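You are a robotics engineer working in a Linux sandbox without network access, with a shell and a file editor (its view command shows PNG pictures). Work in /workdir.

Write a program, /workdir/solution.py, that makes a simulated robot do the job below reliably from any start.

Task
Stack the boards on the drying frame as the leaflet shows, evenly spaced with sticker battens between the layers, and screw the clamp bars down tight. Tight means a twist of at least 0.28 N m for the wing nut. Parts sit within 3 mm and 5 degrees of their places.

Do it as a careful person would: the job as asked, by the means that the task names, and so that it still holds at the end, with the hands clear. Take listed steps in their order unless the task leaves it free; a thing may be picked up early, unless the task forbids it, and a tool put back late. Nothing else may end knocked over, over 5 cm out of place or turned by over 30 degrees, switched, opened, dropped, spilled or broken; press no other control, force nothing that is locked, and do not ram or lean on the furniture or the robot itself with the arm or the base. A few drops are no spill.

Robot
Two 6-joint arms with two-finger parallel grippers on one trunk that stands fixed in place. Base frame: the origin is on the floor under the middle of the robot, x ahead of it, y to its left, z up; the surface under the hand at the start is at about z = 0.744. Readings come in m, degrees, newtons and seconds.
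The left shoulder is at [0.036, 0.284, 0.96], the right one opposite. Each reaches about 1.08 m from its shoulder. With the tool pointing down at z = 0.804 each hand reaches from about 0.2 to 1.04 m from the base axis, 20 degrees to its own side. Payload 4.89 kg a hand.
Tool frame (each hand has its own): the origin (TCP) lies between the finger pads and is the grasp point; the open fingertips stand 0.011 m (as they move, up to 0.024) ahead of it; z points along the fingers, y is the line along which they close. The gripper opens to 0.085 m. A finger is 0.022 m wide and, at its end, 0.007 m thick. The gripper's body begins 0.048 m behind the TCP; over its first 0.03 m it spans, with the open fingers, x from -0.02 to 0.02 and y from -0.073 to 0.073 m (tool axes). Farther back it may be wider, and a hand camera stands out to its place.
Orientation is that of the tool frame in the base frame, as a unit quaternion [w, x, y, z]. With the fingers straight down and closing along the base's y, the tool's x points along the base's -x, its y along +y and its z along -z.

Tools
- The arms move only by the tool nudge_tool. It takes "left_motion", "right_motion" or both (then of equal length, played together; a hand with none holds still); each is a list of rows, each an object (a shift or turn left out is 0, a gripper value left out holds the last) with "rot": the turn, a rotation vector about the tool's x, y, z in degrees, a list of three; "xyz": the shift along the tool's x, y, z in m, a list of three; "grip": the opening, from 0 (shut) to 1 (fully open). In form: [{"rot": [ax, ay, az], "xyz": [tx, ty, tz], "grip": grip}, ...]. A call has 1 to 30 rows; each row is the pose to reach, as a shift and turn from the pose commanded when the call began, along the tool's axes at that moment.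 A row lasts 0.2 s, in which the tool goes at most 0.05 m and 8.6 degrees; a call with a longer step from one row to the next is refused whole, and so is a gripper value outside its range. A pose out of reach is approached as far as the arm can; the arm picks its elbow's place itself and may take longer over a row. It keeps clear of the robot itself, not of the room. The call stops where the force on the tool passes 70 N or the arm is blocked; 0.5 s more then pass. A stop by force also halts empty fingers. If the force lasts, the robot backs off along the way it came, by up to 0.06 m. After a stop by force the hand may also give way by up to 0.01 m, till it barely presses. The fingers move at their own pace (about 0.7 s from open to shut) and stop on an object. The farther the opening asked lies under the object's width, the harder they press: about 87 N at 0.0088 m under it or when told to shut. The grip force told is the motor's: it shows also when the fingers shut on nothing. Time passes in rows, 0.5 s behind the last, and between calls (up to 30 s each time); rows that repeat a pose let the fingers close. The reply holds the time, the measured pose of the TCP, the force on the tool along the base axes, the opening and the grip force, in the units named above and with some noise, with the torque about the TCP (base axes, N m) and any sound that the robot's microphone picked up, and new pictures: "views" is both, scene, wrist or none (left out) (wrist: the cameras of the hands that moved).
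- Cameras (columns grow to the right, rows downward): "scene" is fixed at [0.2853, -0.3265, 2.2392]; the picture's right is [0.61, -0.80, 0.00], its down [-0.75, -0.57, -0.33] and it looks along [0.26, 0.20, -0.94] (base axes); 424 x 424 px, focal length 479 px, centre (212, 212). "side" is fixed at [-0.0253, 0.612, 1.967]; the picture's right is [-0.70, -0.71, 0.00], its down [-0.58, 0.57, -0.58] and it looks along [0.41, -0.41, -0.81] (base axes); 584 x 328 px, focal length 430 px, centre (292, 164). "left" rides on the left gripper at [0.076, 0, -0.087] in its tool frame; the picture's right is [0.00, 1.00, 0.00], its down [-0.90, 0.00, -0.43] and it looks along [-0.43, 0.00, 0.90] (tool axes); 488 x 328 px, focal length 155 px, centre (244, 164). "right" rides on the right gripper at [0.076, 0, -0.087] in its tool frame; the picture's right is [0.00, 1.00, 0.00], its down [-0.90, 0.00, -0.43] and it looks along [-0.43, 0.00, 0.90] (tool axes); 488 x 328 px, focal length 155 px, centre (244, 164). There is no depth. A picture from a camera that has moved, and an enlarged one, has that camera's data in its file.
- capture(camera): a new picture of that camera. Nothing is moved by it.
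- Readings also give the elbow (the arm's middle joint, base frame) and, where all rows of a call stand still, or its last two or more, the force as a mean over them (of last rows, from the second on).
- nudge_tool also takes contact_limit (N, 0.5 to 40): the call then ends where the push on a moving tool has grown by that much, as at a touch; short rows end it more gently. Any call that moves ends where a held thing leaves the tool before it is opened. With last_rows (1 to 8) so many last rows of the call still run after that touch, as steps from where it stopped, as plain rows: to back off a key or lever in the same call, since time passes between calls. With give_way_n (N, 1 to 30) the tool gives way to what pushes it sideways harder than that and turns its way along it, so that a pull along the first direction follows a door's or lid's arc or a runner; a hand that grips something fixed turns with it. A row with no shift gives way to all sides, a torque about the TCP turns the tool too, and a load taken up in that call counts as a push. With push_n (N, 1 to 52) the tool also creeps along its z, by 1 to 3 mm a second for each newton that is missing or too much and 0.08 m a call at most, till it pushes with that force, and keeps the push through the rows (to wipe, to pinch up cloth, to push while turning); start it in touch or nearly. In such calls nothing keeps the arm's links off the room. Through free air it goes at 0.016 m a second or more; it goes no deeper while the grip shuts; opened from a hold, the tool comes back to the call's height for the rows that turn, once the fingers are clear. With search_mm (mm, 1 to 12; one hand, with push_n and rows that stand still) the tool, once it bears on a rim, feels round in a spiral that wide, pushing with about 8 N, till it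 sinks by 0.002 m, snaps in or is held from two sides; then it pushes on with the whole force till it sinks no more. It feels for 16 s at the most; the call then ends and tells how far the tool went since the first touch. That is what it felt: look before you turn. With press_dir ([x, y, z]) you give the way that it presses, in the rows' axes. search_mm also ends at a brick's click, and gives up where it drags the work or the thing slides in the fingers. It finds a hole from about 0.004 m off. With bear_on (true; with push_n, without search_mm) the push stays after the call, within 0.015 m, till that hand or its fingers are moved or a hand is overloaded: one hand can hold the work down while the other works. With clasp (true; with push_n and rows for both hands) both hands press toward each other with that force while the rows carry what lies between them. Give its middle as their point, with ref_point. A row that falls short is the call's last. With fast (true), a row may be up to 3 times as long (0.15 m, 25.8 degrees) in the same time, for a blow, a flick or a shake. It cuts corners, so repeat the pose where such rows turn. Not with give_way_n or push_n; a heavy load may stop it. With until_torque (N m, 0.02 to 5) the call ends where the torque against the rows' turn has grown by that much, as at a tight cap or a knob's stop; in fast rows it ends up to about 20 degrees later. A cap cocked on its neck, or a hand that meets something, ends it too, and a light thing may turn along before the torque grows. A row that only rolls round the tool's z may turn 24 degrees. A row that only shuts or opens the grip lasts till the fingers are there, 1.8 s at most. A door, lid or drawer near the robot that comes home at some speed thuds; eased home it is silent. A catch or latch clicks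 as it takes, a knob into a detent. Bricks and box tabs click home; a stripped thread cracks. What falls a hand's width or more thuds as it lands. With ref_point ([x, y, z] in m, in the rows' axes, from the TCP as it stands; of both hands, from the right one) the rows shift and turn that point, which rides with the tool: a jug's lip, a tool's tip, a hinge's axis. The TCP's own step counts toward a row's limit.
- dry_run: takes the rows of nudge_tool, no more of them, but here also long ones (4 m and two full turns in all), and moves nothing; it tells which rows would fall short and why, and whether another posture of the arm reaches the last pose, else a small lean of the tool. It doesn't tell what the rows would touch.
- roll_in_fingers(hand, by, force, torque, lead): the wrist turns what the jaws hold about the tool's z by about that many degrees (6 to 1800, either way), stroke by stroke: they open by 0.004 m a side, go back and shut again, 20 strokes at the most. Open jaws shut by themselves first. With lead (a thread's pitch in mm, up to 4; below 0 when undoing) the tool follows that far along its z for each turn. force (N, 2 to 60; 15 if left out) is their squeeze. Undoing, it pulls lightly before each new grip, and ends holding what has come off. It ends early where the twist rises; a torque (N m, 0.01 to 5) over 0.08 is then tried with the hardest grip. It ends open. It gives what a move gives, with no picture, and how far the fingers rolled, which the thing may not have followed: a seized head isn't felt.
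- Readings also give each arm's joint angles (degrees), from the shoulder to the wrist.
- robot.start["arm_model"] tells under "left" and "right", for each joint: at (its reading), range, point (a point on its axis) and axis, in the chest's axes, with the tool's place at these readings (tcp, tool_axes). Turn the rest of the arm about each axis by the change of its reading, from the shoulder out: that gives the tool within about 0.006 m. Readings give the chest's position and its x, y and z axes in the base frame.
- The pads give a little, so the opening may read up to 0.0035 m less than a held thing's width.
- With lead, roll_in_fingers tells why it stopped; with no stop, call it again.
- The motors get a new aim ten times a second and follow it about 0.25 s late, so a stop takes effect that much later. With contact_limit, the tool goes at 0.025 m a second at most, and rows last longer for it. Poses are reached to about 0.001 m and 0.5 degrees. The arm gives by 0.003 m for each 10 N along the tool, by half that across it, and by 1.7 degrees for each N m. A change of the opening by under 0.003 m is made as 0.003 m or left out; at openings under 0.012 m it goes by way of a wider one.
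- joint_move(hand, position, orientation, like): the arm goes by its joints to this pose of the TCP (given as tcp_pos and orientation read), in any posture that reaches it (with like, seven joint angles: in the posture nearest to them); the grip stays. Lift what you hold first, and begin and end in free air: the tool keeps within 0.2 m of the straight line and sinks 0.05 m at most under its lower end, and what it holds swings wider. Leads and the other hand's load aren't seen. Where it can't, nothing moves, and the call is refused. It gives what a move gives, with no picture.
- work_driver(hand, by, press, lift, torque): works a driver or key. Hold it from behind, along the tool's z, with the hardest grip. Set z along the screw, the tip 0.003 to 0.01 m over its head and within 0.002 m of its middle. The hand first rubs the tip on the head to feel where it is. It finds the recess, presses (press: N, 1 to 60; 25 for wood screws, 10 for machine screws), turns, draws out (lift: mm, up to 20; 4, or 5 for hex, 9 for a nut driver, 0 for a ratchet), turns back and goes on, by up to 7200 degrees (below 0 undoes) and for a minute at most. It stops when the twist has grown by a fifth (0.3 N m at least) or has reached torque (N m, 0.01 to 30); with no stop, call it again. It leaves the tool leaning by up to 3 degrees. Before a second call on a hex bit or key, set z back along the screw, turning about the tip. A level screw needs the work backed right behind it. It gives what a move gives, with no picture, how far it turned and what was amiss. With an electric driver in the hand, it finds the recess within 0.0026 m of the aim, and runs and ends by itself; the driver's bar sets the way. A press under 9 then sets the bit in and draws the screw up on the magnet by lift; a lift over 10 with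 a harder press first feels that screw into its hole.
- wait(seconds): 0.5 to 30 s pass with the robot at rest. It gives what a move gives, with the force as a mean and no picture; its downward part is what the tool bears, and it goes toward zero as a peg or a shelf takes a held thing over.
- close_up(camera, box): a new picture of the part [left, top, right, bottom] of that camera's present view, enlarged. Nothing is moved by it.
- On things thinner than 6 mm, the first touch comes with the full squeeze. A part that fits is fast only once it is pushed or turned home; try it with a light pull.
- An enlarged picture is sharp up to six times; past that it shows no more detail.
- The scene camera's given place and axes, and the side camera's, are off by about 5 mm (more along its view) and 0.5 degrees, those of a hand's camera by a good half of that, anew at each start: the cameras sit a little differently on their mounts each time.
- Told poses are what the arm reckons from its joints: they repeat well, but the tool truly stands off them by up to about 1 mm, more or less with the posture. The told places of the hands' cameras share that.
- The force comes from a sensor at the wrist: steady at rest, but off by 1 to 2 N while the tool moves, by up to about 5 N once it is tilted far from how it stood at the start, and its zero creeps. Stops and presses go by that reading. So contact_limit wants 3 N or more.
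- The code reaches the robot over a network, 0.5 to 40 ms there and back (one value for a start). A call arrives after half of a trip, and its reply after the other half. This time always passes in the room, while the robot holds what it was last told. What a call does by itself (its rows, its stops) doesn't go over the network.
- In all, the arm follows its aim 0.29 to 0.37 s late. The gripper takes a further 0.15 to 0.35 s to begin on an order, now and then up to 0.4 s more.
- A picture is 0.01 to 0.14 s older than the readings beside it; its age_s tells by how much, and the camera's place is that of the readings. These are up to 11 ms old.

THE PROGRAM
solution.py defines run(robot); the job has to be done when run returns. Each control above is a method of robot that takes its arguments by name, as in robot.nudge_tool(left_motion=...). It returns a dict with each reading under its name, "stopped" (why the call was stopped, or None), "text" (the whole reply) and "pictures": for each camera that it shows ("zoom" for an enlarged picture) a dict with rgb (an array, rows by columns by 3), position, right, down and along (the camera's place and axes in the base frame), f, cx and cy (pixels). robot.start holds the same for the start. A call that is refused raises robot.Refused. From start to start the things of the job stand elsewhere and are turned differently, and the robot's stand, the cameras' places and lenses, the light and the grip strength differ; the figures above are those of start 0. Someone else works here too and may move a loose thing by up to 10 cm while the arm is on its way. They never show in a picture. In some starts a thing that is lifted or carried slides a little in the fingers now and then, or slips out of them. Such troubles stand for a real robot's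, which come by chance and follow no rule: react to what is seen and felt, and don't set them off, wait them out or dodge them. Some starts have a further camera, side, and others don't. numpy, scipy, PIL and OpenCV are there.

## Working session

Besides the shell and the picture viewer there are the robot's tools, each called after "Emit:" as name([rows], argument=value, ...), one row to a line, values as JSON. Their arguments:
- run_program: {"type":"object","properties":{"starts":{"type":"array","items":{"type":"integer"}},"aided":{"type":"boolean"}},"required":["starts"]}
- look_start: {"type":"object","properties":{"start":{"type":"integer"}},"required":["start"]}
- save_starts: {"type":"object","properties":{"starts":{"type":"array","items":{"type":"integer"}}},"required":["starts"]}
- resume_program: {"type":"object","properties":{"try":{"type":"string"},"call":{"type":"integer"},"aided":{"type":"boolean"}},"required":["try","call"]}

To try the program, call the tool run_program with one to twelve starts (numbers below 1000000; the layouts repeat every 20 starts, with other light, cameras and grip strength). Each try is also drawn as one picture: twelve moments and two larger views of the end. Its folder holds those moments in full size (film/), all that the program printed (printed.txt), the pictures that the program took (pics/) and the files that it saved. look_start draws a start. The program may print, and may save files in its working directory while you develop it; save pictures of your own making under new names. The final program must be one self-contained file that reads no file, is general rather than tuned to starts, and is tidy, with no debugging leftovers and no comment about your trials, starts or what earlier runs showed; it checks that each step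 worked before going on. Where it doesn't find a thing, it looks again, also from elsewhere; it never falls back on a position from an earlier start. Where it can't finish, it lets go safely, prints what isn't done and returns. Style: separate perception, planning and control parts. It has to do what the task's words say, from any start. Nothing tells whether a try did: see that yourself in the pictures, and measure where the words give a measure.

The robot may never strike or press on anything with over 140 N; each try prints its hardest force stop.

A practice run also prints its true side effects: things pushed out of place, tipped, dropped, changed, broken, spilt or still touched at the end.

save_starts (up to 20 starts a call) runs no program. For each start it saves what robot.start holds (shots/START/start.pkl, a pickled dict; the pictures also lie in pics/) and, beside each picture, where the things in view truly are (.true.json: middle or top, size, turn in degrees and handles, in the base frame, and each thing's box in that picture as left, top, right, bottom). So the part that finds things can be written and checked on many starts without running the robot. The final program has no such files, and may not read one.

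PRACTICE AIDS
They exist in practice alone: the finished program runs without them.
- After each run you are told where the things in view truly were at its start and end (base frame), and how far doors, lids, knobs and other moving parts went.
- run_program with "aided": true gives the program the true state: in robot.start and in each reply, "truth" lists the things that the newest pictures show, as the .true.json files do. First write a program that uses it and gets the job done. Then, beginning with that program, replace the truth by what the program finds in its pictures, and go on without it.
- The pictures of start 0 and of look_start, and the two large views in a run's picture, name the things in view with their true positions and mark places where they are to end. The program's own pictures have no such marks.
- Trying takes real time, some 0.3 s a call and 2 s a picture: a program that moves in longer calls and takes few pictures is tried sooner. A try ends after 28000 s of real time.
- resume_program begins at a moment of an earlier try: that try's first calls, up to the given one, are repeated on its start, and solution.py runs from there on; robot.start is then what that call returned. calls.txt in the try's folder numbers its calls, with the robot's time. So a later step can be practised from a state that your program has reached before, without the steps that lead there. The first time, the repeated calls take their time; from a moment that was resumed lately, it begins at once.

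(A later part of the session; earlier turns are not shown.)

```bash
cd /workdir && cat src/e_find.py src/f_plan.py
```

```text
# ======================================================================================
# Perception: finding things
# ======================================================================================

WORK_AREA = np.array([(0.12, -0.85), (1.15, 0.85)])


class TopMap:
    """A level plane as pictures show it, seen from straight above, in logarithmic colours."""

    def __init__(self, views, area, height, cell, others=()):
        self.origin, self.height, self.cell = np.array(area[0]), height, cell
        x, y = np.meshgrid(*(np.arange(low, high, cell) for low, high in zip(*area)))
        self.points = np.dstack([x, y, np.full_like(x, height)])
        total, count = np.zeros(self.points.shape, np.float32), np.zeros(x.shape, np.float32)
        coarse = self.points[1::3, 1::3]
        for view in views:
            shown = view.shows(coarse.reshape(-1, 3), others).reshape(coarse.shape[:2])
            shown = cv2.resize(shown.astype(np.float32), x.shape[::-1]) > 0.9
            total += view.sample(view.project(self.points.reshape(-1, 3)).reshape(*x.shape, 2)) * shown[..., None]
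            count += shown
        self.known = count > 0
        self.colours = np.log(np.maximum(total, 0) / np.maximum(count, 1)[..., None] + 8)
        self.table_colour = commonest(self.colours[self.known]) if self.known.any() else np.zeros(3)
        self.colours = ((self.colours - self.table_colour) * self.known[..., None]).astype(np.float32)

    def colour_beside(self, bodies):
        """The colour of the table near these bodies, clear of their shadows."""
        points, colours = self.points[self.known][::7], self.colours[self.known][::7]
        gaps = np.min([body.clearance(points) for body in bodies] + [np.ones(len(points))], axis=0)
        beside = (gaps > 0.015) & (gaps < 0.08)
        return self.table_colour + (commonest(colours[beside]) if beside.any() else 0)

    def scan(self, feature, score, least, step=2.0):
        """The places where a pattern of boxes scores well, best first, as (score, pose).

        The score gets a function for the feature's mean over a box (x, y, length, width) of the pattern.
        """
        rows, columns = feature.shape
        best, best_yaw = np.full(feature.shape, -np.inf, np.float32), np.zeros(feature.shape)
        for yaw in np.arange(0, 180, step):
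            warp = cv2.getRotationMatrix2D((columns / 2, rows / 2), yaw, 1)
            size = (np.abs(warp[:, :2]) @ (columns, rows)).astype(int)
            warp[:, 2] += (size - (columns, rows)) / 2
            scores = score(self.box_means(cv2.warpAffine(feature, warp, tuple(size))))
            scores = cv2.warpAffine(scores, warp, (columns, rows), flags=cv2.WARP_INVERSE_MAP | cv2.INTER_LINEAR)
            best_yaw[scores > best] = yaw
            best = np.maximum(best, scores)
        return [(best[at], shift(*self.points[at]) @ turn(z=best_yaw[at])) for at in self.peaks(best, least, 0.02)]

    def box_means(self, feature):
        rows, columns = feature.shape
        rim = int(0.2 / self.cell)

        @lru_cache(maxsize=None)
        def blurred(*size):
            means = cv2.blur(feature, tuple(int(side / self.cell / 2) * 2 + 1 for side in size))
            return cv2.copyMakeBorder(means, rim, rim, rim, rim, cv2.BORDER_CONSTANT)

        def mean(x, y, length, width):
            column, row = rim + round(x / self.cell), rim + round(y / self.cell)
            return blurred(length, width)[row:row + rows, column:column + columns]

        return mean

    def peaks(self, scores, least, apart):
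        tops = (scores == ndimage.maximum_filter(scores, int(2 * apart / self.cell))) & (scores > least)
        return sorted(zip(*np.nonzero(tops)), key=lambda at: -scores[at])


def commonest(colours):
    """The colour that most of the others lie close to."""
    colours = colours[::max(1, len(colours) // 1500)]
    tints = np.c_[colours[:, 0] - colours[:, 1], colours[:, 1] - colours[:, 2], colours[:, 1] / 6]
    close = cdist(tints, tints) < 0.04
    return colours[close[close.sum(1).argmax()]].mean(0)


def area_round(position, radius):
    return np.array([position[:2] - radius, position[:2] + radius])


def find_frame(views, area, table):
    """Finds the frame by its two green strips."""
    def strips(mean):
        pieces = [mean(x, y, 0.055, 0.03) - np.maximum(mean(x, y - 0.04, 0.055, 0.02), mean(x, y + 0.04, 0.055, 0.02))
                  for x in (-0.055, 0, 0.055) for y in (-STRIP_Y, STRIP_Y)]
        return (np.min(pieces, axis=0) + np.mean(pieces, axis=0)) / 2

    top = TopMap(views, area, table + STRIP_TOP, 0.004)
    fits = []
    for _, pose in top.scan(top.colours[..., 1] - top.colours[..., 0], strips, 0.08, step=3.0)[:3]:
        fit = fit_edges(views, Body(FRAME, shift(z=-STRIP_TOP) @ pose), freedom_of(0.006, 0.008, 2.0))
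        fits.append(fit_edges(views, fit.body, freedom_of(0.003, 0.005, 0.7)))
    return max(fits, key=lambda fit: fit.support, default=None)


def plank_score(kind):
    """Scores a rectangle of the kind's size that is more like wood than what lies all round it."""
    third, core = kind.length / 3 - 0.004, kind.width - 0.008

    def score(mean):
        sides = [mean(x, 0, third, core) - mean(x, side * (kind.width / 2 + 0.007), third, 0.006)
                 for x in (-third, 0, third) for side in (-1, 1)]
        ends = [mean(end * (kind.length / 2 - 0.007), 0, 0.008, core)
                - mean(end * (kind.length / 2 + 0.008), 0, 0.008, core) for end in (-1, 1)]
        sides, ends = (sum(np.log(np.maximum(step, 0.02)) for step in steps) / len(steps) for steps in (sides, ends))
        return np.exp(0.55 * sides + 0.45 * ends)

    return score


def face_grid(body, grown, height, rows):
    """Points in rows along a piece of timber, whose outline is grown or shrunk first."""
    x, y = np.meshgrid(np.linspace(*span(body.kind.length + 2 * grown), 30),
                       np.linspace(*span(body.kind.width + 2 * grown), rows))
    return apply(body.pose, np.c_[x.ravel(), y.ravel(), np.full(x.size, height)])


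def top_face(body):
    return face_grid(body, -0.005, body.kind.height, 3)


def share_shown(views, body, others=()):
    points = face_grid(body, 0.004, body.kind.height, 2)
    return np.any([view.shows(points, others) for view in views], axis=0).mean()


def colours_at(views, points, others=()):
    colours = [view.sample(view.project(points)[None])[0][view.shows(points, others)] for view in views]
    return np.log(np.maximum(np.vstack(colours), 0) + 8)


def overlap(a, b):
    """Whether two parts claim the same room."""
    return (b.clearance(face_grid(a, -0.004, a.kind.height / 2, 3)) < 0).mean() > 0.1


def share_like(colours, colour):
    off = colours - colour
    return np.mean((np.abs(off[:, 0] - off[:, 2]) < 0.15) & (np.abs(off[:, 0]) < 0.2))


def both_ends_seen(views, body, colour, others=()):
    """Whether the wood's colour is seen to stop just where the body does."""
    def colours_across(x, heights):
        points = [(x, y, z) for y in np.linspace(-0.007, 0.007, 7) for z in heights]
        return colours_at(views, apply(body.pose, points), others)

    for end in (-1, 1):
        inside = colours_across(end * (body.kind.length / 2 - 0.006), [body.kind.height])
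        outside = colours_across(end * (body.kind.length / 2 + 0.006), [0, body.kind.height])
        if not (len(inside) and len(outside) and share_like(inside, colour) > 0.6 > share_like(outside, colour)):
            return False
    return True


class Palette:
    """Tells the kinds of timber apart by their size and by their colour beside the table's."""
    TINT = np.array([[1, 1, 1], [0, -1, 0], [-1, 0, 0]])  # red less blue, red less green, red
    SCATTER = np.array([0.09, 0.04, 0.11])
    WOODS = {"dark": (0.35, 0.24, -0.06), "orange": (0.47, 0.20, 0.43), "pale": (0.11, 0.0, 0.44)}

    def __init__(self):
        self.tints = {kind: np.array(self.WOODS[kind.wood]) for kind in BOARDS + (BATTEN, BAR)}

    def oddness(self, kind, colour):
        return np.linalg.norm((colour @ self.TINT - self.tints[kind]) / self.SCATTER)

    def kind_like(self, kind, colour):
        return min(BOARDS, key=lambda board: self.oddness(board, colour)) if kind in BOARDS else kind

    def learn(self, finds):
        for kind in self.tints:
            colours = [find.colour for find in finds if find.body.kind is kind]
            if len(colours) > 1:
                self.tints[kind] = np.median(colours, axis=0) @ self.TINT


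@dataclass
class Find:
    body: Body
    merit: float
    whole: bool = True
    colour: np.ndarray = None


def find_planks(views, area, table, palette, others=()):
    """The pieces of timber that lie on the table, best first."""
    top = TopMap(views, area, table + 0.017, 0.0025, others)
    woodiness = top.colours @ np.float32([1.4, 0, -1])
    finds = []
    for kind in (PALE, BATTEN, BAR):
        for score, pose in top.scan(woodiness, plank_score(kind), 0.14)[:25]:
            guess = part(kind, shift(z=-0.017) @ pose)
            if share_shown(views, guess, others) > 0.6:
                fit = fit_edges(views, guess, (0.003, 0.0015, 0, 0, 0, 0.8), others)
                colours = colours_at(views, top_face(fit.body), others)
                colour = np.median(colours, axis=0)
                if share_like(colours, colour) > 0.8:
                    merit = score * np.sqrt(fit.support) * share_like(colours, colour) ** 2
                    finds.append(Find(fit.body, merit, both_ends_seen(views, fit.body, colour, others), colour))
    table_colour = top.colour_beside([find.body for find in without_overlaps(finds)])
    for find in finds:
        find.colour = find.colour - table_colour
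        find.body = part(palette.kind_like(find.body.kind, find.colour), find.body.pose)
    return without_overlaps([find for find in finds if palette.oddness(find.body.kind, find.colour) < 4.5])


def without_overlaps(finds):
    kept = []
    for find in sorted(finds, key=lambda find: -find.merit):
        if not any(overlap(find.body, other.body) for other in kept):
            kept.append(find)
    return kept


def resting_nut(position, yaw, upright, floor, roll=0.0):
    """A nut on a level floor; one on its side has its wings toward the yaw."""
    pose = shift(*position[:2], floor) @ turn(z=yaw)
    return part(NUT, pose if upright else pose @ shift(z=BOSS_RADIUS) @ turn(y=90) @ turn(z=roll))


def stands_upright(nut):
    return nut.pose[2, 2] > 0.7


def nut_pattern(yaw, upright, cell):
    """The faces of a resting nut that look up, and so mirror the sky."""
    half = round(0.028 / cell)
    x, y = np.meshgrid(*[np.arange(-3 * half - 1, 3 * half + 2) * cell / 3] * 2)
    ahead, aside, _ = apply(turn(z=-yaw), np.c_[x.ravel(), y.ravel(), np.zeros(x.size)]).T
    if upright:
        radius = np.hypot(ahead, aside)
        bright = (radius > 0.0042) & ((radius < BOSS_RADIUS) | (np.abs(ahead) < 0.0016) & (radius < NUT.width / 2))
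    else:
        bright = NUT.shape.clearance(np.c_[np.zeros(x.size), aside, ahead + BOSS_HEIGHT]) < 0
    return cv2.GaussianBlur(bright.reshape(x.shape).astype(np.float32), (0, 0), 0.004 / cell)[1::3, 1::3]


def find_nuts(views, area, floor, others=()):
    """The nuts that rest on a level floor, best first."""
    top = TopMap(views, area, floor + BOSS_HEIGHT, 0.0015, others)
    shine = top.colours @ np.float32([-0.6, 0, 1.2])
    rests = [(yaw, False) for yaw in range(0, 360, 15)] + [(yaw, True) for yaw in range(0, 180, 15)]
    likeness, best_rest = np.zeros(shine.shape, np.float32), np.zeros(shine.shape, int)
    for index, rest in enumerate(rests):
        pattern = nut_pattern(*rest, top.cell)
        near = cv2.dilate(np.float32(pattern > 0.3), np.ones((7, 7)))
        pattern = (pattern - pattern[near > 0].mean()) * near / pattern[near > 0].std()
        mean, square, match = (cv2.filter2D(image, -1, kernel / near.sum())
                               for image, kernel in ((shine, near), (shine ** 2, near), (shine, pattern)))
        match /= np.sqrt(np.maximum(square - mean ** 2, 0) + 0.08 ** 2)
        best_rest[match > likeness] = index
        likeness = np.maximum(likeness, match)
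    finds = []
    for at in top.peaks(likeness, 0.55, 0.016)[:12]:
        yaw, upright = rests[best_rest[at]]
        origin = apply(shift(*top.points[at]) @ turn(z=yaw), (0 if upright else -BOSS_HEIGHT, 0, 0))
        fit = fit_resting_nut(views, resting_nut(origin, yaw, upright, floor), floor, others)
        finds.append(Find(fit.body, likeness[at] * np.sqrt(fit.support)))
    return sorted((find for find in finds if find.merit > 0.52), key=lambda find: -find.merit)


def fit_resting_nut(views, nut, floor, others=()):
    for spread in (1.0, 0.4):
        if stands_upright(nut):
            fit = fit_edges(views, nut, spread * freedom_of(0.001, 0, 15), others)
        else:
            fit = fit_edges(views, nut, spread * np.array([0, 0.001, 0.001, 5, 0, 12]), others)
            fit.body = resting_nut(fit.body.position, heading(fit.body.pose[:3, 2]), False, floor,
                                   np.degrees(np.arcsin(fit.body.pose[2, 1])))
        nut = fit.body
    return fit


# ======================================================================================
# Planning
# ======================================================================================

ROLL_LIMIT = 168.0
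FIRST_ROLL, LAST_ROLL = -160.0, 90.0  # the last joint where a nut meets its rod, and where each stroke ends
WING_TIP_HEIGHT = 0.0153  # where the pads meet the wings, above the nut's underside
WING_GRIP_DEPTH = 0.0137  # how far the fingertips reach down past the wings' tops


def tool_down(position, yaw):
    """The tool pointing straight down, with its x axis and so its camera toward the yaw."""
    return shift(*position) @ turn(z=yaw) @ turn(x=180)


def raised(pose, height):
    return shift(z=height) @ pose


def straight_path(start, goal, pace=0.04, swing=8.0):
    way, rotation = goal[:3, 3] - start[:3, 3], rotation_vector(inverse(start) @ goal)
    count = int(max(np.linalg.norm(way) / pace, np.linalg.norm(rotation) / swing)) + 1
    return [shift(*share * way) @ start @ turn(*share * rotation) for share in np.arange(1, count + 1) / count]


class Reach:
    """Where an arm gets in its elbow-up posture."""

    def __init__(self, model, chest):
        points, axes = np.array(model["point"]), np.array(model["axis"])
        self.base = points[0] + chest
        self.side_step = (points[5] - points[0]) @ axes[1]
        self.longest = sum(np.linalg.norm(np.cross(points[b] - points[a], axes[1])) for a, b in ((1, 3), (3, 4)))
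        self.wrist_link = abs((model["tcp"] - points[5]) @ axes[5])
        self.tool_length = abs((model["tcp"] - points[5]) @ axes[6])

    def wrist(self, pose):
        """The middles of the wrist's three housings, from the tool inward."""
        outer = apply(pose, (0, 0, -self.tool_length))
        spoke = (outer - self.base)[:2]
        bearing = heading(spoke) - np.degrees(np.arcsin(np.clip(self.side_step / np.linalg.norm(spoke), -1, 1)))
        sideways = turn(z=bearing)[:3, 1]
        middle = outer - self.wrist_link * unit(np.cross(pose[:3, 2], sideways))
        return np.array([outer, middle, middle - self.side_step * sideways])

    def roll(self, pose):
        """The last joint's angle about the tool's z."""
        outer, middle, _ = self.wrist(pose)
        return -heading((middle - outer) @ pose[:3, :3])

    def rolled(self, position, roll):
        """The tool pointing straight down, with the last joint at that angle."""
        pose = tool_down(position, 180)
        return pose @ turn(z=roll - self.roll(pose))

    def strain(self, pose):
        """How far a pose is too distant (positive) or too near (negative); 0 if it is in reach."""
        outer, _, inner = self.wrist(pose) - self.base
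        too_near = min(np.linalg.norm(outer[:2]) - 0.22, np.linalg.norm(inner) - 0.14, 0)
        return too_near or max(np.linalg.norm(inner) - self.longest + 0.006, 0)

    def allows(self, pose):
        return not self.strain(pose) and abs(self.roll(pose)) < ROLL_LIMIT

    def within(self, pose):
        """The pose, shifted toward or away from the arm's base till it is in reach."""
        outward = unit((pose[:3, 3] - self.base) * (1, 1, 0))
        for _ in range(60):
            if not self.strain(pose):
                break
            pose = shift(*-0.015 * np.sign(self.strain(pose)) * outward) @ pose
        return pose

    def arc(self, start, goal):
        """A path round the arm's base, on which the last joint turns the way that its range allows."""
        ends = np.array([(np.hypot(*spoke[:2]), heading(spoke), spoke[2])
                         for spoke in (start[:3, 3] - self.base, goal[:3, 3] - self.base)])
        roll = self.roll(goal) - self.roll(start)
        rest = rotation_vector(inverse(start) @ goal @ turn(z=-roll))

        def pose_at(share):
            radius, bearing, height = ends[0] + share * (ends[1] - ends[0])
            axes = (start @ turn(*share * rest) @ turn(z=share * roll))[:3, :3]
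            return make_pose(self.base + apply(turn(z=bearing), (radius, 0, height)), axes)

        steps = [inverse(pose_at(share)) @ pose_at(share + 0.1) for share in np.arange(10) / 10]
        count = int(10 * max(max(np.linalg.norm(step[:3, 3]) / 0.04, np.linalg.norm(rotation_vector(step)) / 8)
                             for step in steps)) + 1
        return [pose_at(share) for share in np.arange(1, count + 1) / count]

    def route(self, start, goal, ceiling, load=None):
        """Up till the fingers and their load are over the ceiling, across, and down to the goal."""
        def aloft(pose):
            lowest = min(pose[2, 3] - 0.025, load.carried_by(pose).corners[:, 2].min() if load else np.inf)
            return self.within(raised(pose, max(0, ceiling - lowest)))

        up, over = aloft(start), aloft(goal)
        return straight_path(start, up) + self.arc(up, over) + straight_path(over, goal)

    def lookout(self, point, yaw, start, back=0.0):
        """A pose at a point, or so far back from it, along the yaw or against it: whichever turns the wrist less."""
        poses = [self.within(tool_down(point, yaw + flip) @ shift(x=-back)) for flip in (0, 180)]
        return min(poses, key=lambda pose: (abs(self.roll(pose)) > 145, abs(self.roll(pose) - self.roll(start))))


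def room_between(a, b, enough=0.03):
    """The clearance of two bodies, or `enough` if it is more."""
    room = enough
    for one, other in ((a, b), (b, a)):
        points, corners = one.points, other.corners
        points = points[((points > corners.min(0) - enough) & (points < corners.max(0) + enough)).all(1)]
        if len(points):
            room = min(room, other.clearance(points).min())
    return room


def room_for_hand(reach, pose, gap, obstacles, table):
    """How far the hand stays from the obstacles on its way straight down to a pose."""
    wrist = reach.wrist(pose)
    room = min(wrist[:, 2].min() - table - 0.07, Body(HOUSING, pose).corners[:, 2].min() - table - 0.005)
    for body in obstacles:
        room = min(room, body.clearance(wrist).min() - 0.07)
        for shape, margin in ((HOUSING, 0.005), (jaws_shape(round(gap, 3)), 0.0)):
            climb = body.corners[:, 2].max() + 0.015 - Body(shape, pose).corners[:, 2].min()
            for height in np.arange(0, climb, 0.03):
                room = min(room, room_between(Body(shape, raised(pose, height)), body) - margin)
    return room


@dataclass
class Grasp:
    pose: np.ndarray
    width: float
    opening: float
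    cost: float
    way_out: np.ndarray


def grasps_across(top, width, height, depth, stances):
    """Grasps along the y of a pose on a part's top. A stance is (flip, shift along x, pitch, roll, cost)."""
    way_out = unit(UP - top[2, 1] * top[:3, 1])
    for flip, along, pitch, roll, cost in stances:
        rise = 0.011 * abs(np.sin(np.radians(pitch))) + (width / 2 + 0.008) * abs(np.sin(np.radians(roll)))
        reach = min(depth, height - rise - 0.002)
        pose = (top @ turn(z=flip) @ shift(along + 0.6 * reach * np.tan(np.radians(pitch)), 0, -reach)
                @ turn(x=180 + roll) @ turn(y=pitch) @ shift(z=-fingertip(width)))
        yield Grasp(pose, width, width + 0.014, cost, way_out)
        if not roll:
            yield Grasp(pose, width, width + 0.007, cost + 0.8, way_out)


def timber_grasps(body):
    """A piece of timber is best taken off its middle, where the hand camera sees one of its ends."""
    kind = body.kind
    quarters = max(range(4), key=lambda count: (body.pose @ turn(x=90 * count))[2, 2])
    width, height = (kind.height, kind.width) if quarters % 2 else (kind.width, kind.height)
    top = body.pose @ shift(z=kind.height / 2) @ turn(x=90 * quarters) @ shift(z=height / 2)
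    stances = [(flip, kind.length / 2 - inset, pitch, roll, cost + abs(pitch) / 10 + abs(roll) / 2)
               for flip in (0, 180) for inset, cost in ((0.1, 0), (0.08, 0.6), (0.055, 1.6), (0.125, 2.5), (0.025, 4))
               for pitch in (0, 15, -15, 30, -30) for roll in (0, 5, -5, 9, -9, 13, -13)]
    return list(grasps_across(top, width, height, 0.015 if kind is BAR else min(0.012, height - 0.003), stances))


def nut_grasps(nut):
    """A nut is best taken by its wing tips; one on its side with the wrist and its camera toward the wings.

    The other grasps serve to get it out of a tight place.
    """
    leans = list(itertools.product((0, 180), (0, 20, -20, 35, -35)))
    awkward = [(flip, 0, pitch, 0, 6 + abs(pitch) / 20) for flip, pitch in leans]
    if stands_upright(nut):
        by_tips = [(flip, 0, pitch, 0, abs(pitch) / 20) for flip, pitch in leans]
        return [*grasps_across(nut.pose @ shift(z=NUT.height), NUT.width, NUT.height, WING_GRIP_DEPTH, by_tips),
                *grasps_across(nut.pose @ shift(z=BOSS_HEIGHT) @ turn(z=90), NUT.length, BOSS_HEIGHT, 0.009, awkward)]
    top = shift(*nut.position + BOSS_RADIUS * UP) @ turn(z=heading(nut.pose[:, 2]))
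    tipped = abs(nut.pose[2, 1]) > 0.17  # one wing is down, so the fingertips have to brush the table
    by_tips = [(flip, 0, pitch, 0, abs(pitch + 20) / 40 if flip == 0 and pitch <= 0 else 3 + abs(pitch) / 20)
               for flip, pitch in leans if not (tipped and pitch)]
    sizes = (NUT.width - 0.0012, 0.016, 0.0135) if tipped else (NUT.width, 0.013, 0.011)
    return [*grasps_across(top @ shift(x=WING_TIP_HEIGHT, z=-0.005), *sizes, by_tips),
            *grasps_across(top @ shift(x=0.01) @ turn(z=90), 0.02, NUT.length, 0.015, awkward)]


def squared_up(load):
    """A load as the closed pads leave it: midway between them and, if it has flat sides, square to them."""
    across = max(np.vstack([load.pose[:3, :3].T, -load.pose[:3, :3].T]), key=lambda axis: axis[1])
    swing = swing_between(across, np.eye(3)[1]) * (load.kind is not NUT)
    return load.carried_by(shift(y=-load.middle[1]) @ turn_about(load.middle, swing))


def settling_release(load, rest):
    """The tool's pose for putting a load down so that it comes to rest like the given body.

    Where the tool would have to lean far for that, the load is let go on an edge, and settles by itself.
    """
    pose = rest.pose @ inverse(load.pose)
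    upright = swing_between(pose[:3, 2], -UP)
    spared = max(np.linalg.norm(upright) - 36, 0) * (0.55 if load.kind is NUT else 0.8)
    pose = turn_about(rest.position, spared * unit(upright)) @ pose
    return raised(pose, rest.corners[:, 2].min() - load.carried_by(pose).corners[:, 2].min())


def offset_from(target, body):
    """How far a piece of timber lies from its target, and by what angle it is turned or tilted."""
    angle = max(abs(wrap(angle_between(body.pose[:3, axis], target.pose[:3, axis]), 180)) for axis in (0, 1))
    return np.linalg.norm(body.middle - target.middle), angle


class Planner:
    """Chooses the arm, the grasp and the place of release."""

    def __init__(self, bench, rig):
        self.bench, self.rig = bench, rig

    def grasp(self, body, slot):
        """The arm and grasp for a part, by preference such that it can go straight to the slot."""
        grasps = nut_grasps(body) if body.kind is NUT else timber_grasps(body)
        for grasp in grasps:
            grasp.cost += 2 * sum(np.allclose(grasp.pose, miss, atol=0.01) for miss in self.bench.misses)
        arms = self.rig.arms_by_distance(body.position, self.bench.target(slot).position)
        offers = [(grasp.cost + 5 * rank, arm, grasp) for rank, arm in enumerate(arms) for grasp in grasps]
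        best = np.inf, None, None
        for cost, arm, grasp in sorted(offers, key=lambda offer: offer[0]):
            if cost >= best[0]:
                break
            cost += self.trouble(arm, grasp, body, slot, best[0] - cost)
            if cost < best[0] and self.rig.reaches(arm, grasp.pose):
                best = cost, arm, grasp
        log("  grasp", round(best[0], 2), *([best[1].name, (inverse(body.pose) @ best[2].pose)[:3, 3], best[2].pose[:3, 2], best[2].opening, "room", round(room_for_hand(best[1].reach, best[2].pose, best[2].opening, self.bench.neighbours(body), self.bench.table), 4), "roll", round(best[1].reach.roll(best[2].pose))] if best[1] else []))
        return best[1:]

    def trouble(self, arm, grasp, body, slot, bearable):
        """What a grasp costs in wrist turning, regripping and lack of room; infinite if it is impossible."""
        if not (arm.reach.allows(grasp.pose) and arm.reach.allows(raised(grasp.pose, 0.04))):
            return np.inf
        cost = abs(arm.reach.roll(grasp.pose) - arm.reach.roll(arm.aim)) / 300
        if self.release(arm, squared_up(body.carried_by(inverse(grasp.pose))), slot, grasp.pose) is None:
            cost += 8
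        if cost >= bearable:
            return np.inf
        room = room_for_hand(arm.reach, grasp.pose, grasp.opening, self.bench.neighbours(body), self.bench.table)
        return cost + max(0, 0.002 - room) / 0.001 if room > -0.004 else np.inf

    def release(self, arm, load, slot, start):
        """The tool's pose that puts a load in its slot, or None if it is held unsuitably for that."""
        target = self.bench.target(slot)
        if load.kind is not slot.kind:
            return None
        if slot.kind is NUT:
            pose = arm.reach.rolled((*target.position[:2], self.bench.table + ROD_TOP), FIRST_ROLL) @ shift(*-load.position)
            square = angle_between(load.pose[:3, 2], -UP) < 3 and abs(load.pose[1, 1]) > 0.95
            return pose if square and arm.reach.allows(pose) else None
        poses = [make_pose(target.middle, target.pose[:3, :3]) @ turn(z=flip) @ turn(x=over)
                 @ inverse(make_pose(load.middle, load.pose[:3, :3])) for flip in (0, 180) for over in (0, 180)]
        poses = [pose for pose in poses if angle_between(pose[:3, 2], -UP) < 33
                 and arm.reach.allows(pose) and arm.reach.allows(raised(pose, 0.12))]
        rolls = [arm.reach.roll(pose) for pose in poses]
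        efforts = [abs(roll - arm.reach.roll(start)) + 0.3 * abs(roll) for roll in rolls]
        return poses[np.argmin(efforts)] if poses else None

    def resting_place(self, arm):
        """Where to put a load down, right side up if the grasp allows: the resting part and the tool's pose."""
        bench, held = self.bench, arm.held
        spots = held.position + 0.03 * np.array(list(itertools.product(range(-20, 21), range(-20, 21), [0])))
        spots[:, 2] = bench.table
        spots = spots[np.min([body.clearance(spots) for body in bench.stack], axis=0) > 0.11]
        spots = sorted(spots, key=lambda spot: np.linalg.norm(spot - held.position))
        for upright, spot in itertools.product((True, False) if held.kind is NUT else (True,), spots):
            rests = [resting_nut(spot, yaw, upright, bench.table) if held.kind is NUT
                     else part(held.kind, shift(*spot) @ turn(z=yaw)) for yaw in self.yaws()]
            places = [(rest, settling_release(arm.load, rest)) for rest in rests if self.is_free(rest)]
            places.sort(key=lambda place: abs(arm.reach.roll(place[1]) - 0.7 * arm.reach.roll(arm.aim)))
            for rest, pose in places:
                if (arm.reach.allows(pose) and room_for_hand(arm.reach, pose, 0.06, [], bench.table) > 0.005
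                        and room_for_hand(arm.reach, pose, arm.gap + 0.016, bench.neighbours(rest), bench.table) > 0.003
                        and self.rig.reaches(arm, pose)):
                    return rest, pose
        raise Setback(f"there is no free place for the {held.kind.name}")

    def yaws(self):
        return heading(self.bench.frame.pose[:, 0]) + np.arange(0, 360, 30)

    def is_free(self, rest):
        margin, room = (0.07, 0.05) if rest.kind is NUT else (-0.01, 0.02)
        return (self.bench.margin_of(rest) > margin
                and all(room_between(rest, other, room) >= room for other in self.bench.neighbours(rest)))
```

```bash
cd /workdir && cat src/g_control.py
```

```text
# ======================================================================================
# Control
# ======================================================================================

TIMBER_SQUEEZE, NUT_SQUEEZE = 0.008, 0.0058  # how far under a part's width the fingers are told to close
SEATED_TWIST, TIGHT_TWIST = 0.2, 0.5  # N m; the task asks for 0.28


class Setback(Exception):
    """A step went wrong in a way that another try may mend."""


class Dropped(Setback):
    def __init__(self, body):
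        super().__init__(f"the {body.kind.name} slipped out of the fingers")
        self.body = body


class Camera:
    def __init__(self, robot, name, arm=None):
        self.robot, self.name, self.arm = robot, name, arm
        self.first = View(robot.start["pictures"][name])
        self.mount = inverse(arm.pose) @ self.first.pose if arm else None
        self.correction = np.eye(4)

    def enlarge(self, middle, share):
        """A new view of that share of the whole picture."""
        half = self.first.size * np.clip(share, 1 / 6, 1) / 2
        middle = np.clip(middle, half, self.first.size - half)
        box = np.rint([*middle - half, *middle + half]).astype(int).tolist()
        reply = self.robot.close_up(camera=self.name, box=box)
        screens = [Body(jaws_shape(round(self.arm.gap, 3)), self.arm.pose)] if self.arm else []
        return View(reply["pictures"]["zoom"], self.correction, screens)

    def view_of(self, points, margin):
        """A new view that just holds these points and a margin round them."""
        now = self.arm.pose @ self.mount if self.arm else self.first.pose
        whole = self.first.corrected(inverse(self.first.pose) @ now @ self.correction)
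        points = np.vstack([points + (*offset, 0) for offset in circle(margin, count=8)])
        pixels = np.clip(whole.project(points), 0, whole.size)
        return self.enlarge((pixels.min(0) + pixels.max(0)) / 2, max(np.ptp(pixels, axis=0) / whole.size))

    def tiles(self):
        return [self.enlarge(self.first.size * corner, 0.54) for corner in itertools.product((0, 1), repeat=2)]


class Arm:
    """One arm: its readings, the pose last commanded (aim), and what it holds, in the tool's axes (load)."""

    def __init__(self, robot, name):
        self.robot, self.name = robot, name
        self.reach = Reach(robot.start["arm_model"][name], robot.start["chest position"])
        self.read(robot.start)
        self.aim, self.load, self.empty_gap = self.pose, None, 0.0
        self.camera = Camera(robot, name, self)
        self.rest_pose = tool_down(self.reach.base + (0.24, 0.38 * np.sign(self.reach.base[1]), 0.19), 180)

    def read(self, reply):
        w, x, y, z = reply[f"{self.name}_orientation"]
        self.pose = make_pose(reply[f"{self.name}_tcp_pos"], Rotation.from_quat([x, y, z, w]).as_matrix())
        self.gap = reply[f"{self.name}_finger_gap"]
        self.force = np.array(reply[f"{self.name}_contact_force"])
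        self.torque = np.array(reply[f"{self.name}_wrist_torque"])

    @property
    def held(self):
        return self.load.carried_by(self.pose)

    def nudge(self, rows, **options):
        """Plays rows; returns why they were cut short, or None."""
        reply = self.robot.nudge_tool(**{f"{self.name}_motion": rows}, **options)
        self.read(reply)
        self.aim = self.aim @ shift(*rows[-1].get("xyz", ())) @ turn(*rows[-1].get("rot", ()))
        stopped = reply["stopped"] or ("a pose was out of reach" if "out of reach" in reply["text"] else None)
        if stopped:
            self.aim = self.pose
        if self.load and (self.gap < self.empty_gap + 0.001 or "left the tool" in reply["text"]):
            lost, self.load = self.held, None
            raise Dropped(lost)
        return stopped

    def rows_for(self, path):
        rows, last = [], np.zeros(3)
        for pose in path:
            step = inverse(self.aim) @ pose
            short = rotation_vector(step)
            last = min(short, short - 360 * unit(short), key=lambda rotation: np.linalg.norm(rotation - last))
            rows.append({"xyz": step[:3, 3].tolist(), "rot": last.tolist()})
        return rows

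    def can_follow(self, path):
        """Asks the robot whether a path is in reach and clear of itself."""
        poses = [path[int(index)] for index in np.linspace(0, len(path) - 1, 30)]
        return "fall short" not in self.robot.dry_run(**{f"{self.name}_motion": self.rows_for(poses)})["text"]

    def follow(self, path, gap=None, **options):
        for first in range(0, len(path), 29):
            rows = self.rows_for(path[first:first + 29])
            if gap is not None:
                rows[0]["grip"] = gap / FULL_GAP
            stopped = self.nudge(rows + rows[-1:], **options)
            if stopped:
                return stopped
        return None

    def go(self, path, gap=None):
        """Follows a path through free air."""
        stopped = self.follow(path, gap)
        if stopped:
            raise Setback(stopped)

    def move(self, goal, pace=0.04, gap=None):
        self.go(straight_path(self.aim, goal, pace), gap)

    def lower_to(self, goal, pace, limit=5.0, up=UP):
        """Lowers the tool gently to a pose's level, past brief touches; returns how far short of it it stops."""
        def short():
            return (self.pose[:3, 3] - goal[:3, 3]) @ up

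        free, aim = self.force, shift(*-short() * up) @ self.aim
        for _ in range(3):
            touched = self.follow(straight_path(self.aim, aim, pace), contact_limit=limit)
            if not touched or (self.force - free) @ up > 0.6 * limit or short() < 0.001:
                break
        return short()

    def trim(self, goal):
        """Takes out what the joints' friction leaves between the tool and its goal."""
        for _ in range(2):
            error = inverse(self.pose) @ goal
            if np.linalg.norm(error[:3, 3]) < 0.0005 and np.linalg.norm(rotation_vector(error)) < 0.25:
                break
            self.move(self.aim @ error, pace=0.003)

    def set_gap(self, gap):
        self.nudge([{"grip": min(gap / FULL_GAP, 1.0)}])

    def take(self, body, width):
        self.empty_gap = width - (NUT_SQUEEZE if body.kind is NUT else TIMBER_SQUEEZE)
        self.set_gap(self.empty_gap)
        if not -0.004 < self.gap - width < 0.003:
            self.set_gap(max(self.gap, width) + 0.006)
            raise Setback(f"the fingers did not close on the {body.kind.name}")
        self.load = squared_up(body.carried_by(inverse(self.pose)))

    def let_go(self, slack):
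        self.load = None
        self.set_gap(self.gap + 2 * slack)

    def withdraw(self):
        self.move(self.aim @ shift(z=-0.028), pace=0.01)

    def roll(self, angle, swing, sink=0.0, gap=None, **options):
        """Turns the tool about its own axis, after setting the fingers."""
        count = int(np.ceil(abs(angle) / swing))
        rows = [{"rot": [0, 0, angle * i / count], "xyz": [0, 0, sink * i / count]} for i in range(1, count + 1)]
        return self.nudge(([{"grip": gap / FULL_GAP}] if gap else []) + rows, **options)

    def wind(self, angle, swing):
        """Screws the nut between the fingers on, stroke by stroke; returns what is left when it resists."""
        while angle > 1:
            if self.reach.roll(self.aim) > LAST_ROLL - 5:
                if self.roll(-180, 22.5, gap=NUT.width + 0.011):
                    raise Setback("the hand could not turn back round the nut")
            stroke = min(angle, LAST_ROLL - self.reach.roll(self.aim), 29 * swing)
            gap = NUT.width - NUT_SQUEEZE if self.gap > NUT.width + 0.003 else None
            stopped = self.roll(stroke, swing, stroke / 360 * THREAD_PITCH, gap, until_torque=SEATED_TWIST)
            log("  stroke", round(stroke), round(self.reach.roll(self.pose), 1), self.force, self.torque, self.gap, self.pose[:3, 3])
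            if self.gap < NUT.width - 0.004:
                raise Setback("the fingers lost the nut's wings")
            if stopped or self.torque[2] > SEATED_TWIST:
                break
            angle -= stroke
        return angle

    def twist_tight(self):
        """Turns a nut on in small steps; tells whether its twist came to be that of a tight one."""
        for _ in range(10):
            if self.torque[2] > TIGHT_TWIST:
                return True
            self.roll(0.8, 1)
            log("  twist", round(self.reach.roll(self.pose), 1), self.force, self.torque, self.gap)
        return False


class Rig:
    """Both arms, of which one works while the other is parked."""

    def __init__(self, robot, bench):
        self.bench = bench
        self.arms = [Arm(robot, "right"), Arm(robot, "left")]
        self.working = self.arms[0]

    def arms_by_distance(self, *points):
        return sorted(self.arms, key=lambda arm: np.linalg.norm(points - arm.reach.base, axis=1).sum())

    def route(self, arm, goal):
        return arm.reach.route(arm.aim, goal, self.bench.ceiling, arm.load)

    def reaches(self, arm, goal):
        return arm.can_follow(self.route(arm, goal))

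    def park(self, *arms):
        for arm in sorted(arms, key=lambda arm: arm is not self.working):
            if flat_distance(arm.pose, arm.rest_pose) > 0.02:
                arm.go(self.route(arm, arm.rest_pose))

    def travel(self, arm, goal, gap=None):
        self.park(*(other for other in self.arms if other is not arm))
        self.working = arm
        arm.go(self.route(arm, goal), gap)

    def hover(self, arm, point, height, yaw=None, back=0.0):
        """Brings a hand's camera over a point, with empty fingers out of its way."""
        yaw = heading(arm.aim[:, 0]) if yaw is None else yaw
        self.travel(arm, arm.reach.lookout(point + height * UP, yaw, arm.aim, back))
        if not arm.load and arm.gap < FULL_GAP - 0.005:
            arm.set_gap(FULL_GAP)
```

```bash
cd /workdir && cat src/h_scout.py
```

```text
# ======================================================================================
# Perception on the move: bringing the cameras to where they are needed
# ======================================================================================

PLACE_TOLERANCE, TURN_TOLERANCE = 0.0016, 1.5


class Scout:
    """Keeps the bench's picture of the work up to date."""

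    def __init__(self, robot, bench, rig):
        self.bench, self.rig = bench, rig
        self.scene = Camera(robot, "scene")
        self.palette = Palette()

    def lookouts(self):
        """Views with the area that they cover: first the scene camera's, then those of a sweep with each hand."""
        self.rig.park(*self.rig.arms)
        yield self.scene.tiles(), WORK_AREA
        for arm in self.rig.arms:
            for x, y in ((0.35, 0.45), (0.75, 0.45), (0.75, 0.12), (0.38, 0.12)):
                spot = np.array([x, y * np.sign(arm.reach.base[1]), self.bench.table])
                self.rig.hover(arm, spot, 0.36, 180)
                yield [arm.camera.view_of(spot[None], 0.35)], area_round(spot, 0.4)

    def survey(self):
        bench = self.bench
        for count, (views, area) in enumerate(self.lookouts()):
            fit = find_frame(views, area, bench.table)
            if fit and fit.support > 0.5:
                break
        else:
            raise Setback("the drying frame was not found")
        bench.frame = fit.body
        for arm in self.rig.arms:
            self.calibrate(arm)
        if count == 0:
            self.scene.correction = shift(*(bench.frame.position - fit.body.position) @ views[0].pose[:3, :3])
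        views, area = next(self.lookouts())
        self.palette.learn([find for find in self.scan(views, area, BATTEN) if find.merit > 0.17])
        bodies = bench.loose + [bench.frame]
        bench.outline = cv2.convexHull(np.float32(np.vstack([body.corners[:, :2] for body in bodies])))
        self.scan(views, area, NUT)
        log("loose", [(b.kind.name[:3], b.position[:2].round(2).tolist()) for b in bench.loose])

    def calibrate(self, arm):
        """Finds how a hand's camera sits on its mount, and with that the frame's place and the table's height."""
        bench, side, views = self.bench, np.sign(arm.reach.base[1]), []
        for yaw, pitch, distance, aside in ((-80, 0, 0.24, 0), (0, 0, 0.27, 0.12), (0, -22, 0.22, 0),
                                            (0, 0, 0.19, -0.08), (80, 20, 0.21, 0), (80, -18, 0.24, 0)):
            pose = tool_down(bench.frame.position + 0.06 * UP, 180 + side * yaw) @ turn(y=pitch)
            self.rig.travel(arm, arm.reach.within(pose @ shift(-0.02, side * aside, -distance)))
            views.append(arm.camera.view_of(bench.frame.corners, 0.02))
        fit = find_frame(views[1:2], area_round(bench.frame.position, 0.3), bench.table)
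        fit = fit and calibrate_camera(views, fit.body)
        if not fit or fit.support < 0.7:
            raise Setback(f"the {arm.name} hand's views of the frame disagree")
        log("calibrated", arm.name, fit.support, fit.body.position, heading(fit.body.pose[:, 0]), fit.correction[:3, 3], rotation_vector(fit.correction))
        arm.camera.correction = arm.camera.correction @ fit.correction
        bench.frame, bench.table = fit.body, fit.body.position[2]

    def locate_frame(self, arm):
        """Measures the frame's place anew from where the hand is; returns the view."""
        bench = self.bench
        view = arm.camera.view_of(bench.frame.corners, 0.02)
        view.screens += [arm.held] if arm.load else []
        for guess in self.frame_guesses(view):
            parts = [body.carried_by(guess.pose) for body in bench.filled.values()]
            fit = fit_edges([view], guess, freedom_of(0.002, 0, 0.5), parts)
            log("  frame", round(fit.support, 2), delta(bench.frame.pose, fit.body.pose))
            if fit.support > 0.58:
                bench.frame = fit.body
                return view
        raise Setback("the frame is not where it was")

    def frame_guesses(self, view):
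        bench = self.bench
        yield bench.frame
        yield fit_edges([view], bench.frame, freedom_of(0.012, 0, 4), bench.stack[1:]).body
        fit = find_frame([view], area_round(bench.frame.position, 0.35), bench.table)
        if fit:
            yield fit.body.at(fit.body.pose @ turn(z=180 * (fit.body.pose[:3, 0] @ bench.frame.pose[:3, 0] < 0)))

    def scan(self, views, area, kind):
        """Finds the nuts, or else all timber, on an area of the table, and notes what has come or gone."""
        bench = self.bench
        if kind is NUT:
            finds = find_nuts(views, area, bench.table, bench.stack)
            finds = [find for find in finds if bench.margin_of(find.body) > -0.17]
        else:
            finds = find_planks(views, area, bench.table, self.palette, bench.stack)
        sure = [find.body for find in finds if find.whole and find.merit > 0.15]

        def stays(body):
            if (body.kind is NUT) != (kind is NUT):
                return True
            inside = ((body.corners[:, :2] > area[0] + 0.02) & (body.corners[:, :2] < area[1] - 0.02)).all()
            gone = (inside and share_shown(views, body, bench.stack) > 0.95
                    and not any(overlap(body, find.body) for find in finds))
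            return not gone and not any(overlap(body, other) for other in sure)

        bench.loose = sure + [body for body in bench.loose if stays(body)]
        return finds

    def candidates(self, slot):
        """The loose parts for a slot, each freshly measured from close by."""
        for stray in list(self.bench.strays):
            if offset_from(self.bench.target(slot), stray)[0] < 0.02 and slot.kind is not NUT and not self.bench.misses_on(stray):
                yield stray
            else:
                self.bench.forget(stray)
                self.bench.loose.append(part(stray.kind, shift(*stray.position[:2], self.bench.table) @ turn(z=heading(stray.pose[:, 0]))))
        for hint in self.hints(slot):
            if self.bench.misses_on(hint) < 3:
                arm = self.rig.arms_by_distance(hint.position, self.bench.target(slot).position)[0]
                body = self.inspect_nut(arm, hint) if hint.kind is NUT else self.inspect_timber(arm, hint)
                if body and self.bench.misses_on(body) < 3:
                    yield body

    def hints(self, slot):
        """Where parts for a slot were last seen, and then where a new search shows some."""
        def remoteness(body):
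            return flat_distance(body.pose, self.rig.working.pose) + (self.bench.misses_on(body) > 1)

        yield from sorted((body for body in self.bench.loose if body.kind is slot.kind), key=remoteness)
        for views, area in self.lookouts():
            yield from (find.body for find in self.scan(views, area, slot.kind) if find.body.kind is slot.kind)

    def inspect_timber(self, arm, hint):
        for margin in (0.04, 0.13, 0.04, 0.08):
            self.rig.hover(arm, hint.position, 0.26, heading(hint.pose[:, 0]))
            view = arm.camera.view_of(hint.corners, margin)
            finds = self.scan([view], area_round(hint.position, 0.24 + margin), hint.kind)
            finds = [find for find in finds if find.body.kind is hint.kind]
            if finds:
                find = min(finds, key=lambda find: flat_distance(find.body.pose, hint.pose))
                log("  inspect", hint.kind.name, hint.position, "->", find.body.position, round(heading(find.body.pose[:, 0]), 1), round(find.merit, 2), find.whole)
                if find.whole and flat_distance(find.body.pose, hint.pose) < 0.03:
                    return find.body
                hint = find.body
            elif margin > 0.1:
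                break
        return None

    def inspect_nut(self, arm, hint):
        bench = self.bench
        away = unit((hint.position - bench.frame.position) * (1, 1, 0))
        self.rig.hover(arm, hint.position + 0.04 * away, 0.22, back=0.06)
        finds = self.scan([arm.camera.view_of(hint.corners, 0.12)], area_round(hint.position, 0.16), NUT)
        for nut in sorted((find.body for find in finds), key=lambda nut: flat_distance(nut.pose, hint.pose)):
            fit = fit_resting_nut([arm.camera.view_of(nut.corners, 0.02)], nut, bench.table, bench.stack)
            log("  nut", [round(f.merit, 2) for f in finds], stands_upright(nut), nut.position, round(fit.support, 2), delta(nut.pose, fit.body.pose))
            bench.forget(nut)
            if fit.support > 0.7:
                bench.loose.append(fit.body)
                return fit.body
        return None

    def confirm(self, arm, body):
        """Makes sure, from just over a part, that it still lies where it was measured."""
        view = arm.camera.view_of(body.corners, 0.02)
        freedom = freedom_of(0.001, 0.001) if body.kind is NUT else (0.001, 0.002, 0, 0, 0, 0.5)
        fit = fit_edges([view], body, freedom, self.bench.neighbours(body))
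        log("  still there", round(fit.support, 2), round(fit.end_support, 2), delta(body.pose, fit.body.pose))
        if fit.support < 0.45 or fit.end_support < 0.25 or flat_distance(fit.body.pose, body.pose) > 0.003:
            raise Setback(f"the {body.kind.name} is no longer where it was")

    def check_load(self, arm):
        """Measures how the load sits in the fingers; returns how far any corner of it has slid."""
        held = arm.held
        view = arm.camera.view_of(held.points, 0.015)
        freedom = np.array((0.002, 0.0003, 0.002, 1, 6, 3) if held.kind is NUT else (0.003, 0.0005, 0.002, 0.3, 2, 0.3))
        fit = fit_edges([view], held, freedom)
        for widening in (2, 4):
            if fit.support < 0.85 or fit.end_support < 0.5:
                wider = fit_edges([view], held, freedom * widening).body
                fit = max(fit, fit_edges([view], wider, freedom), key=lambda fit: fit.support + fit.end_support / 4)
        log("  load", round(fit.support, 2), round(fit.end_support, 2), delta(held.pose, fit.body.pose), "gap", arm.gap)
        if fit.support > 0.55:
            arm.load = fit.body.carried_by(inverse(arm.pose))
        return np.linalg.norm(arm.held.corners - held.corners, axis=1).max()

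    def audit(self, arm):
        """Checks the uppermost boards and what lies on them; parts out of place count as loose again."""
        bench = self.bench
        level = max((slot.position[2] for slot in bench.filled if slot.kind in BOARDS), default=0)
        self.rig.hover(arm, bench.frame.position, level + 0.25)
        view = self.locate_frame(arm)
        for slot in [slot for slot in bench.filled if slot.position[2] >= level and slot.kind is not NUT]:
            target = bench.target(slot)
            others = [bench.frame] + [bench.target(other) for other in bench.filled if other is not slot]
            fit = fit_edges([view], target, (0.003, 0.002, 0, 0, 0, 1), others)
            if fit.support < 0.8 or fit.end_support < 0.5:
                wider = fit_edges([view], target, (0.012, 0.006, 0, 0, 0, 3), others).body
                fit = max(fit, fit_edges([view], wider, (0.003, 0.002, 0, 0, 0, 1), others), key=lambda fit: fit.support)
            distance, angle = offset_from(target, fit.body)
            log("  RESULT", slot.kind.name, round(fit.support, 2), round(fit.end_support, 2), delta(target.pose, fit.body.pose))
            leeway = 1 if slot.kind in BOARDS else 1.6  # the rods hold a drilled piece
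            if fit.support < 0.6 or distance > leeway * PLACE_TOLERANCE or angle > TURN_TOLERANCE:
                del bench.filled[slot]
                bench.strays.append(fit.body)

    def nut_on_rod(self, arm, slot):
        """The nut on a rod as it stands now."""
        bench = self.bench
        expected = bench.filled[slot].carried_by(bench.frame.pose)
        others = [bench.target(other) for other in bench.filled if other is not slot]
        fit = fit_edges([arm.camera.view_of(expected.corners, 0.02)], expected, freedom_of(0.001, 0.0005, 15), others)
        log("  nut on rod", round(fit.support, 2), delta(expected.pose, fit.body.pose))
        if fit.support < 0.55:
            raise Setback("a wing nut is not on its rod as it was left")
        return fit.body
```

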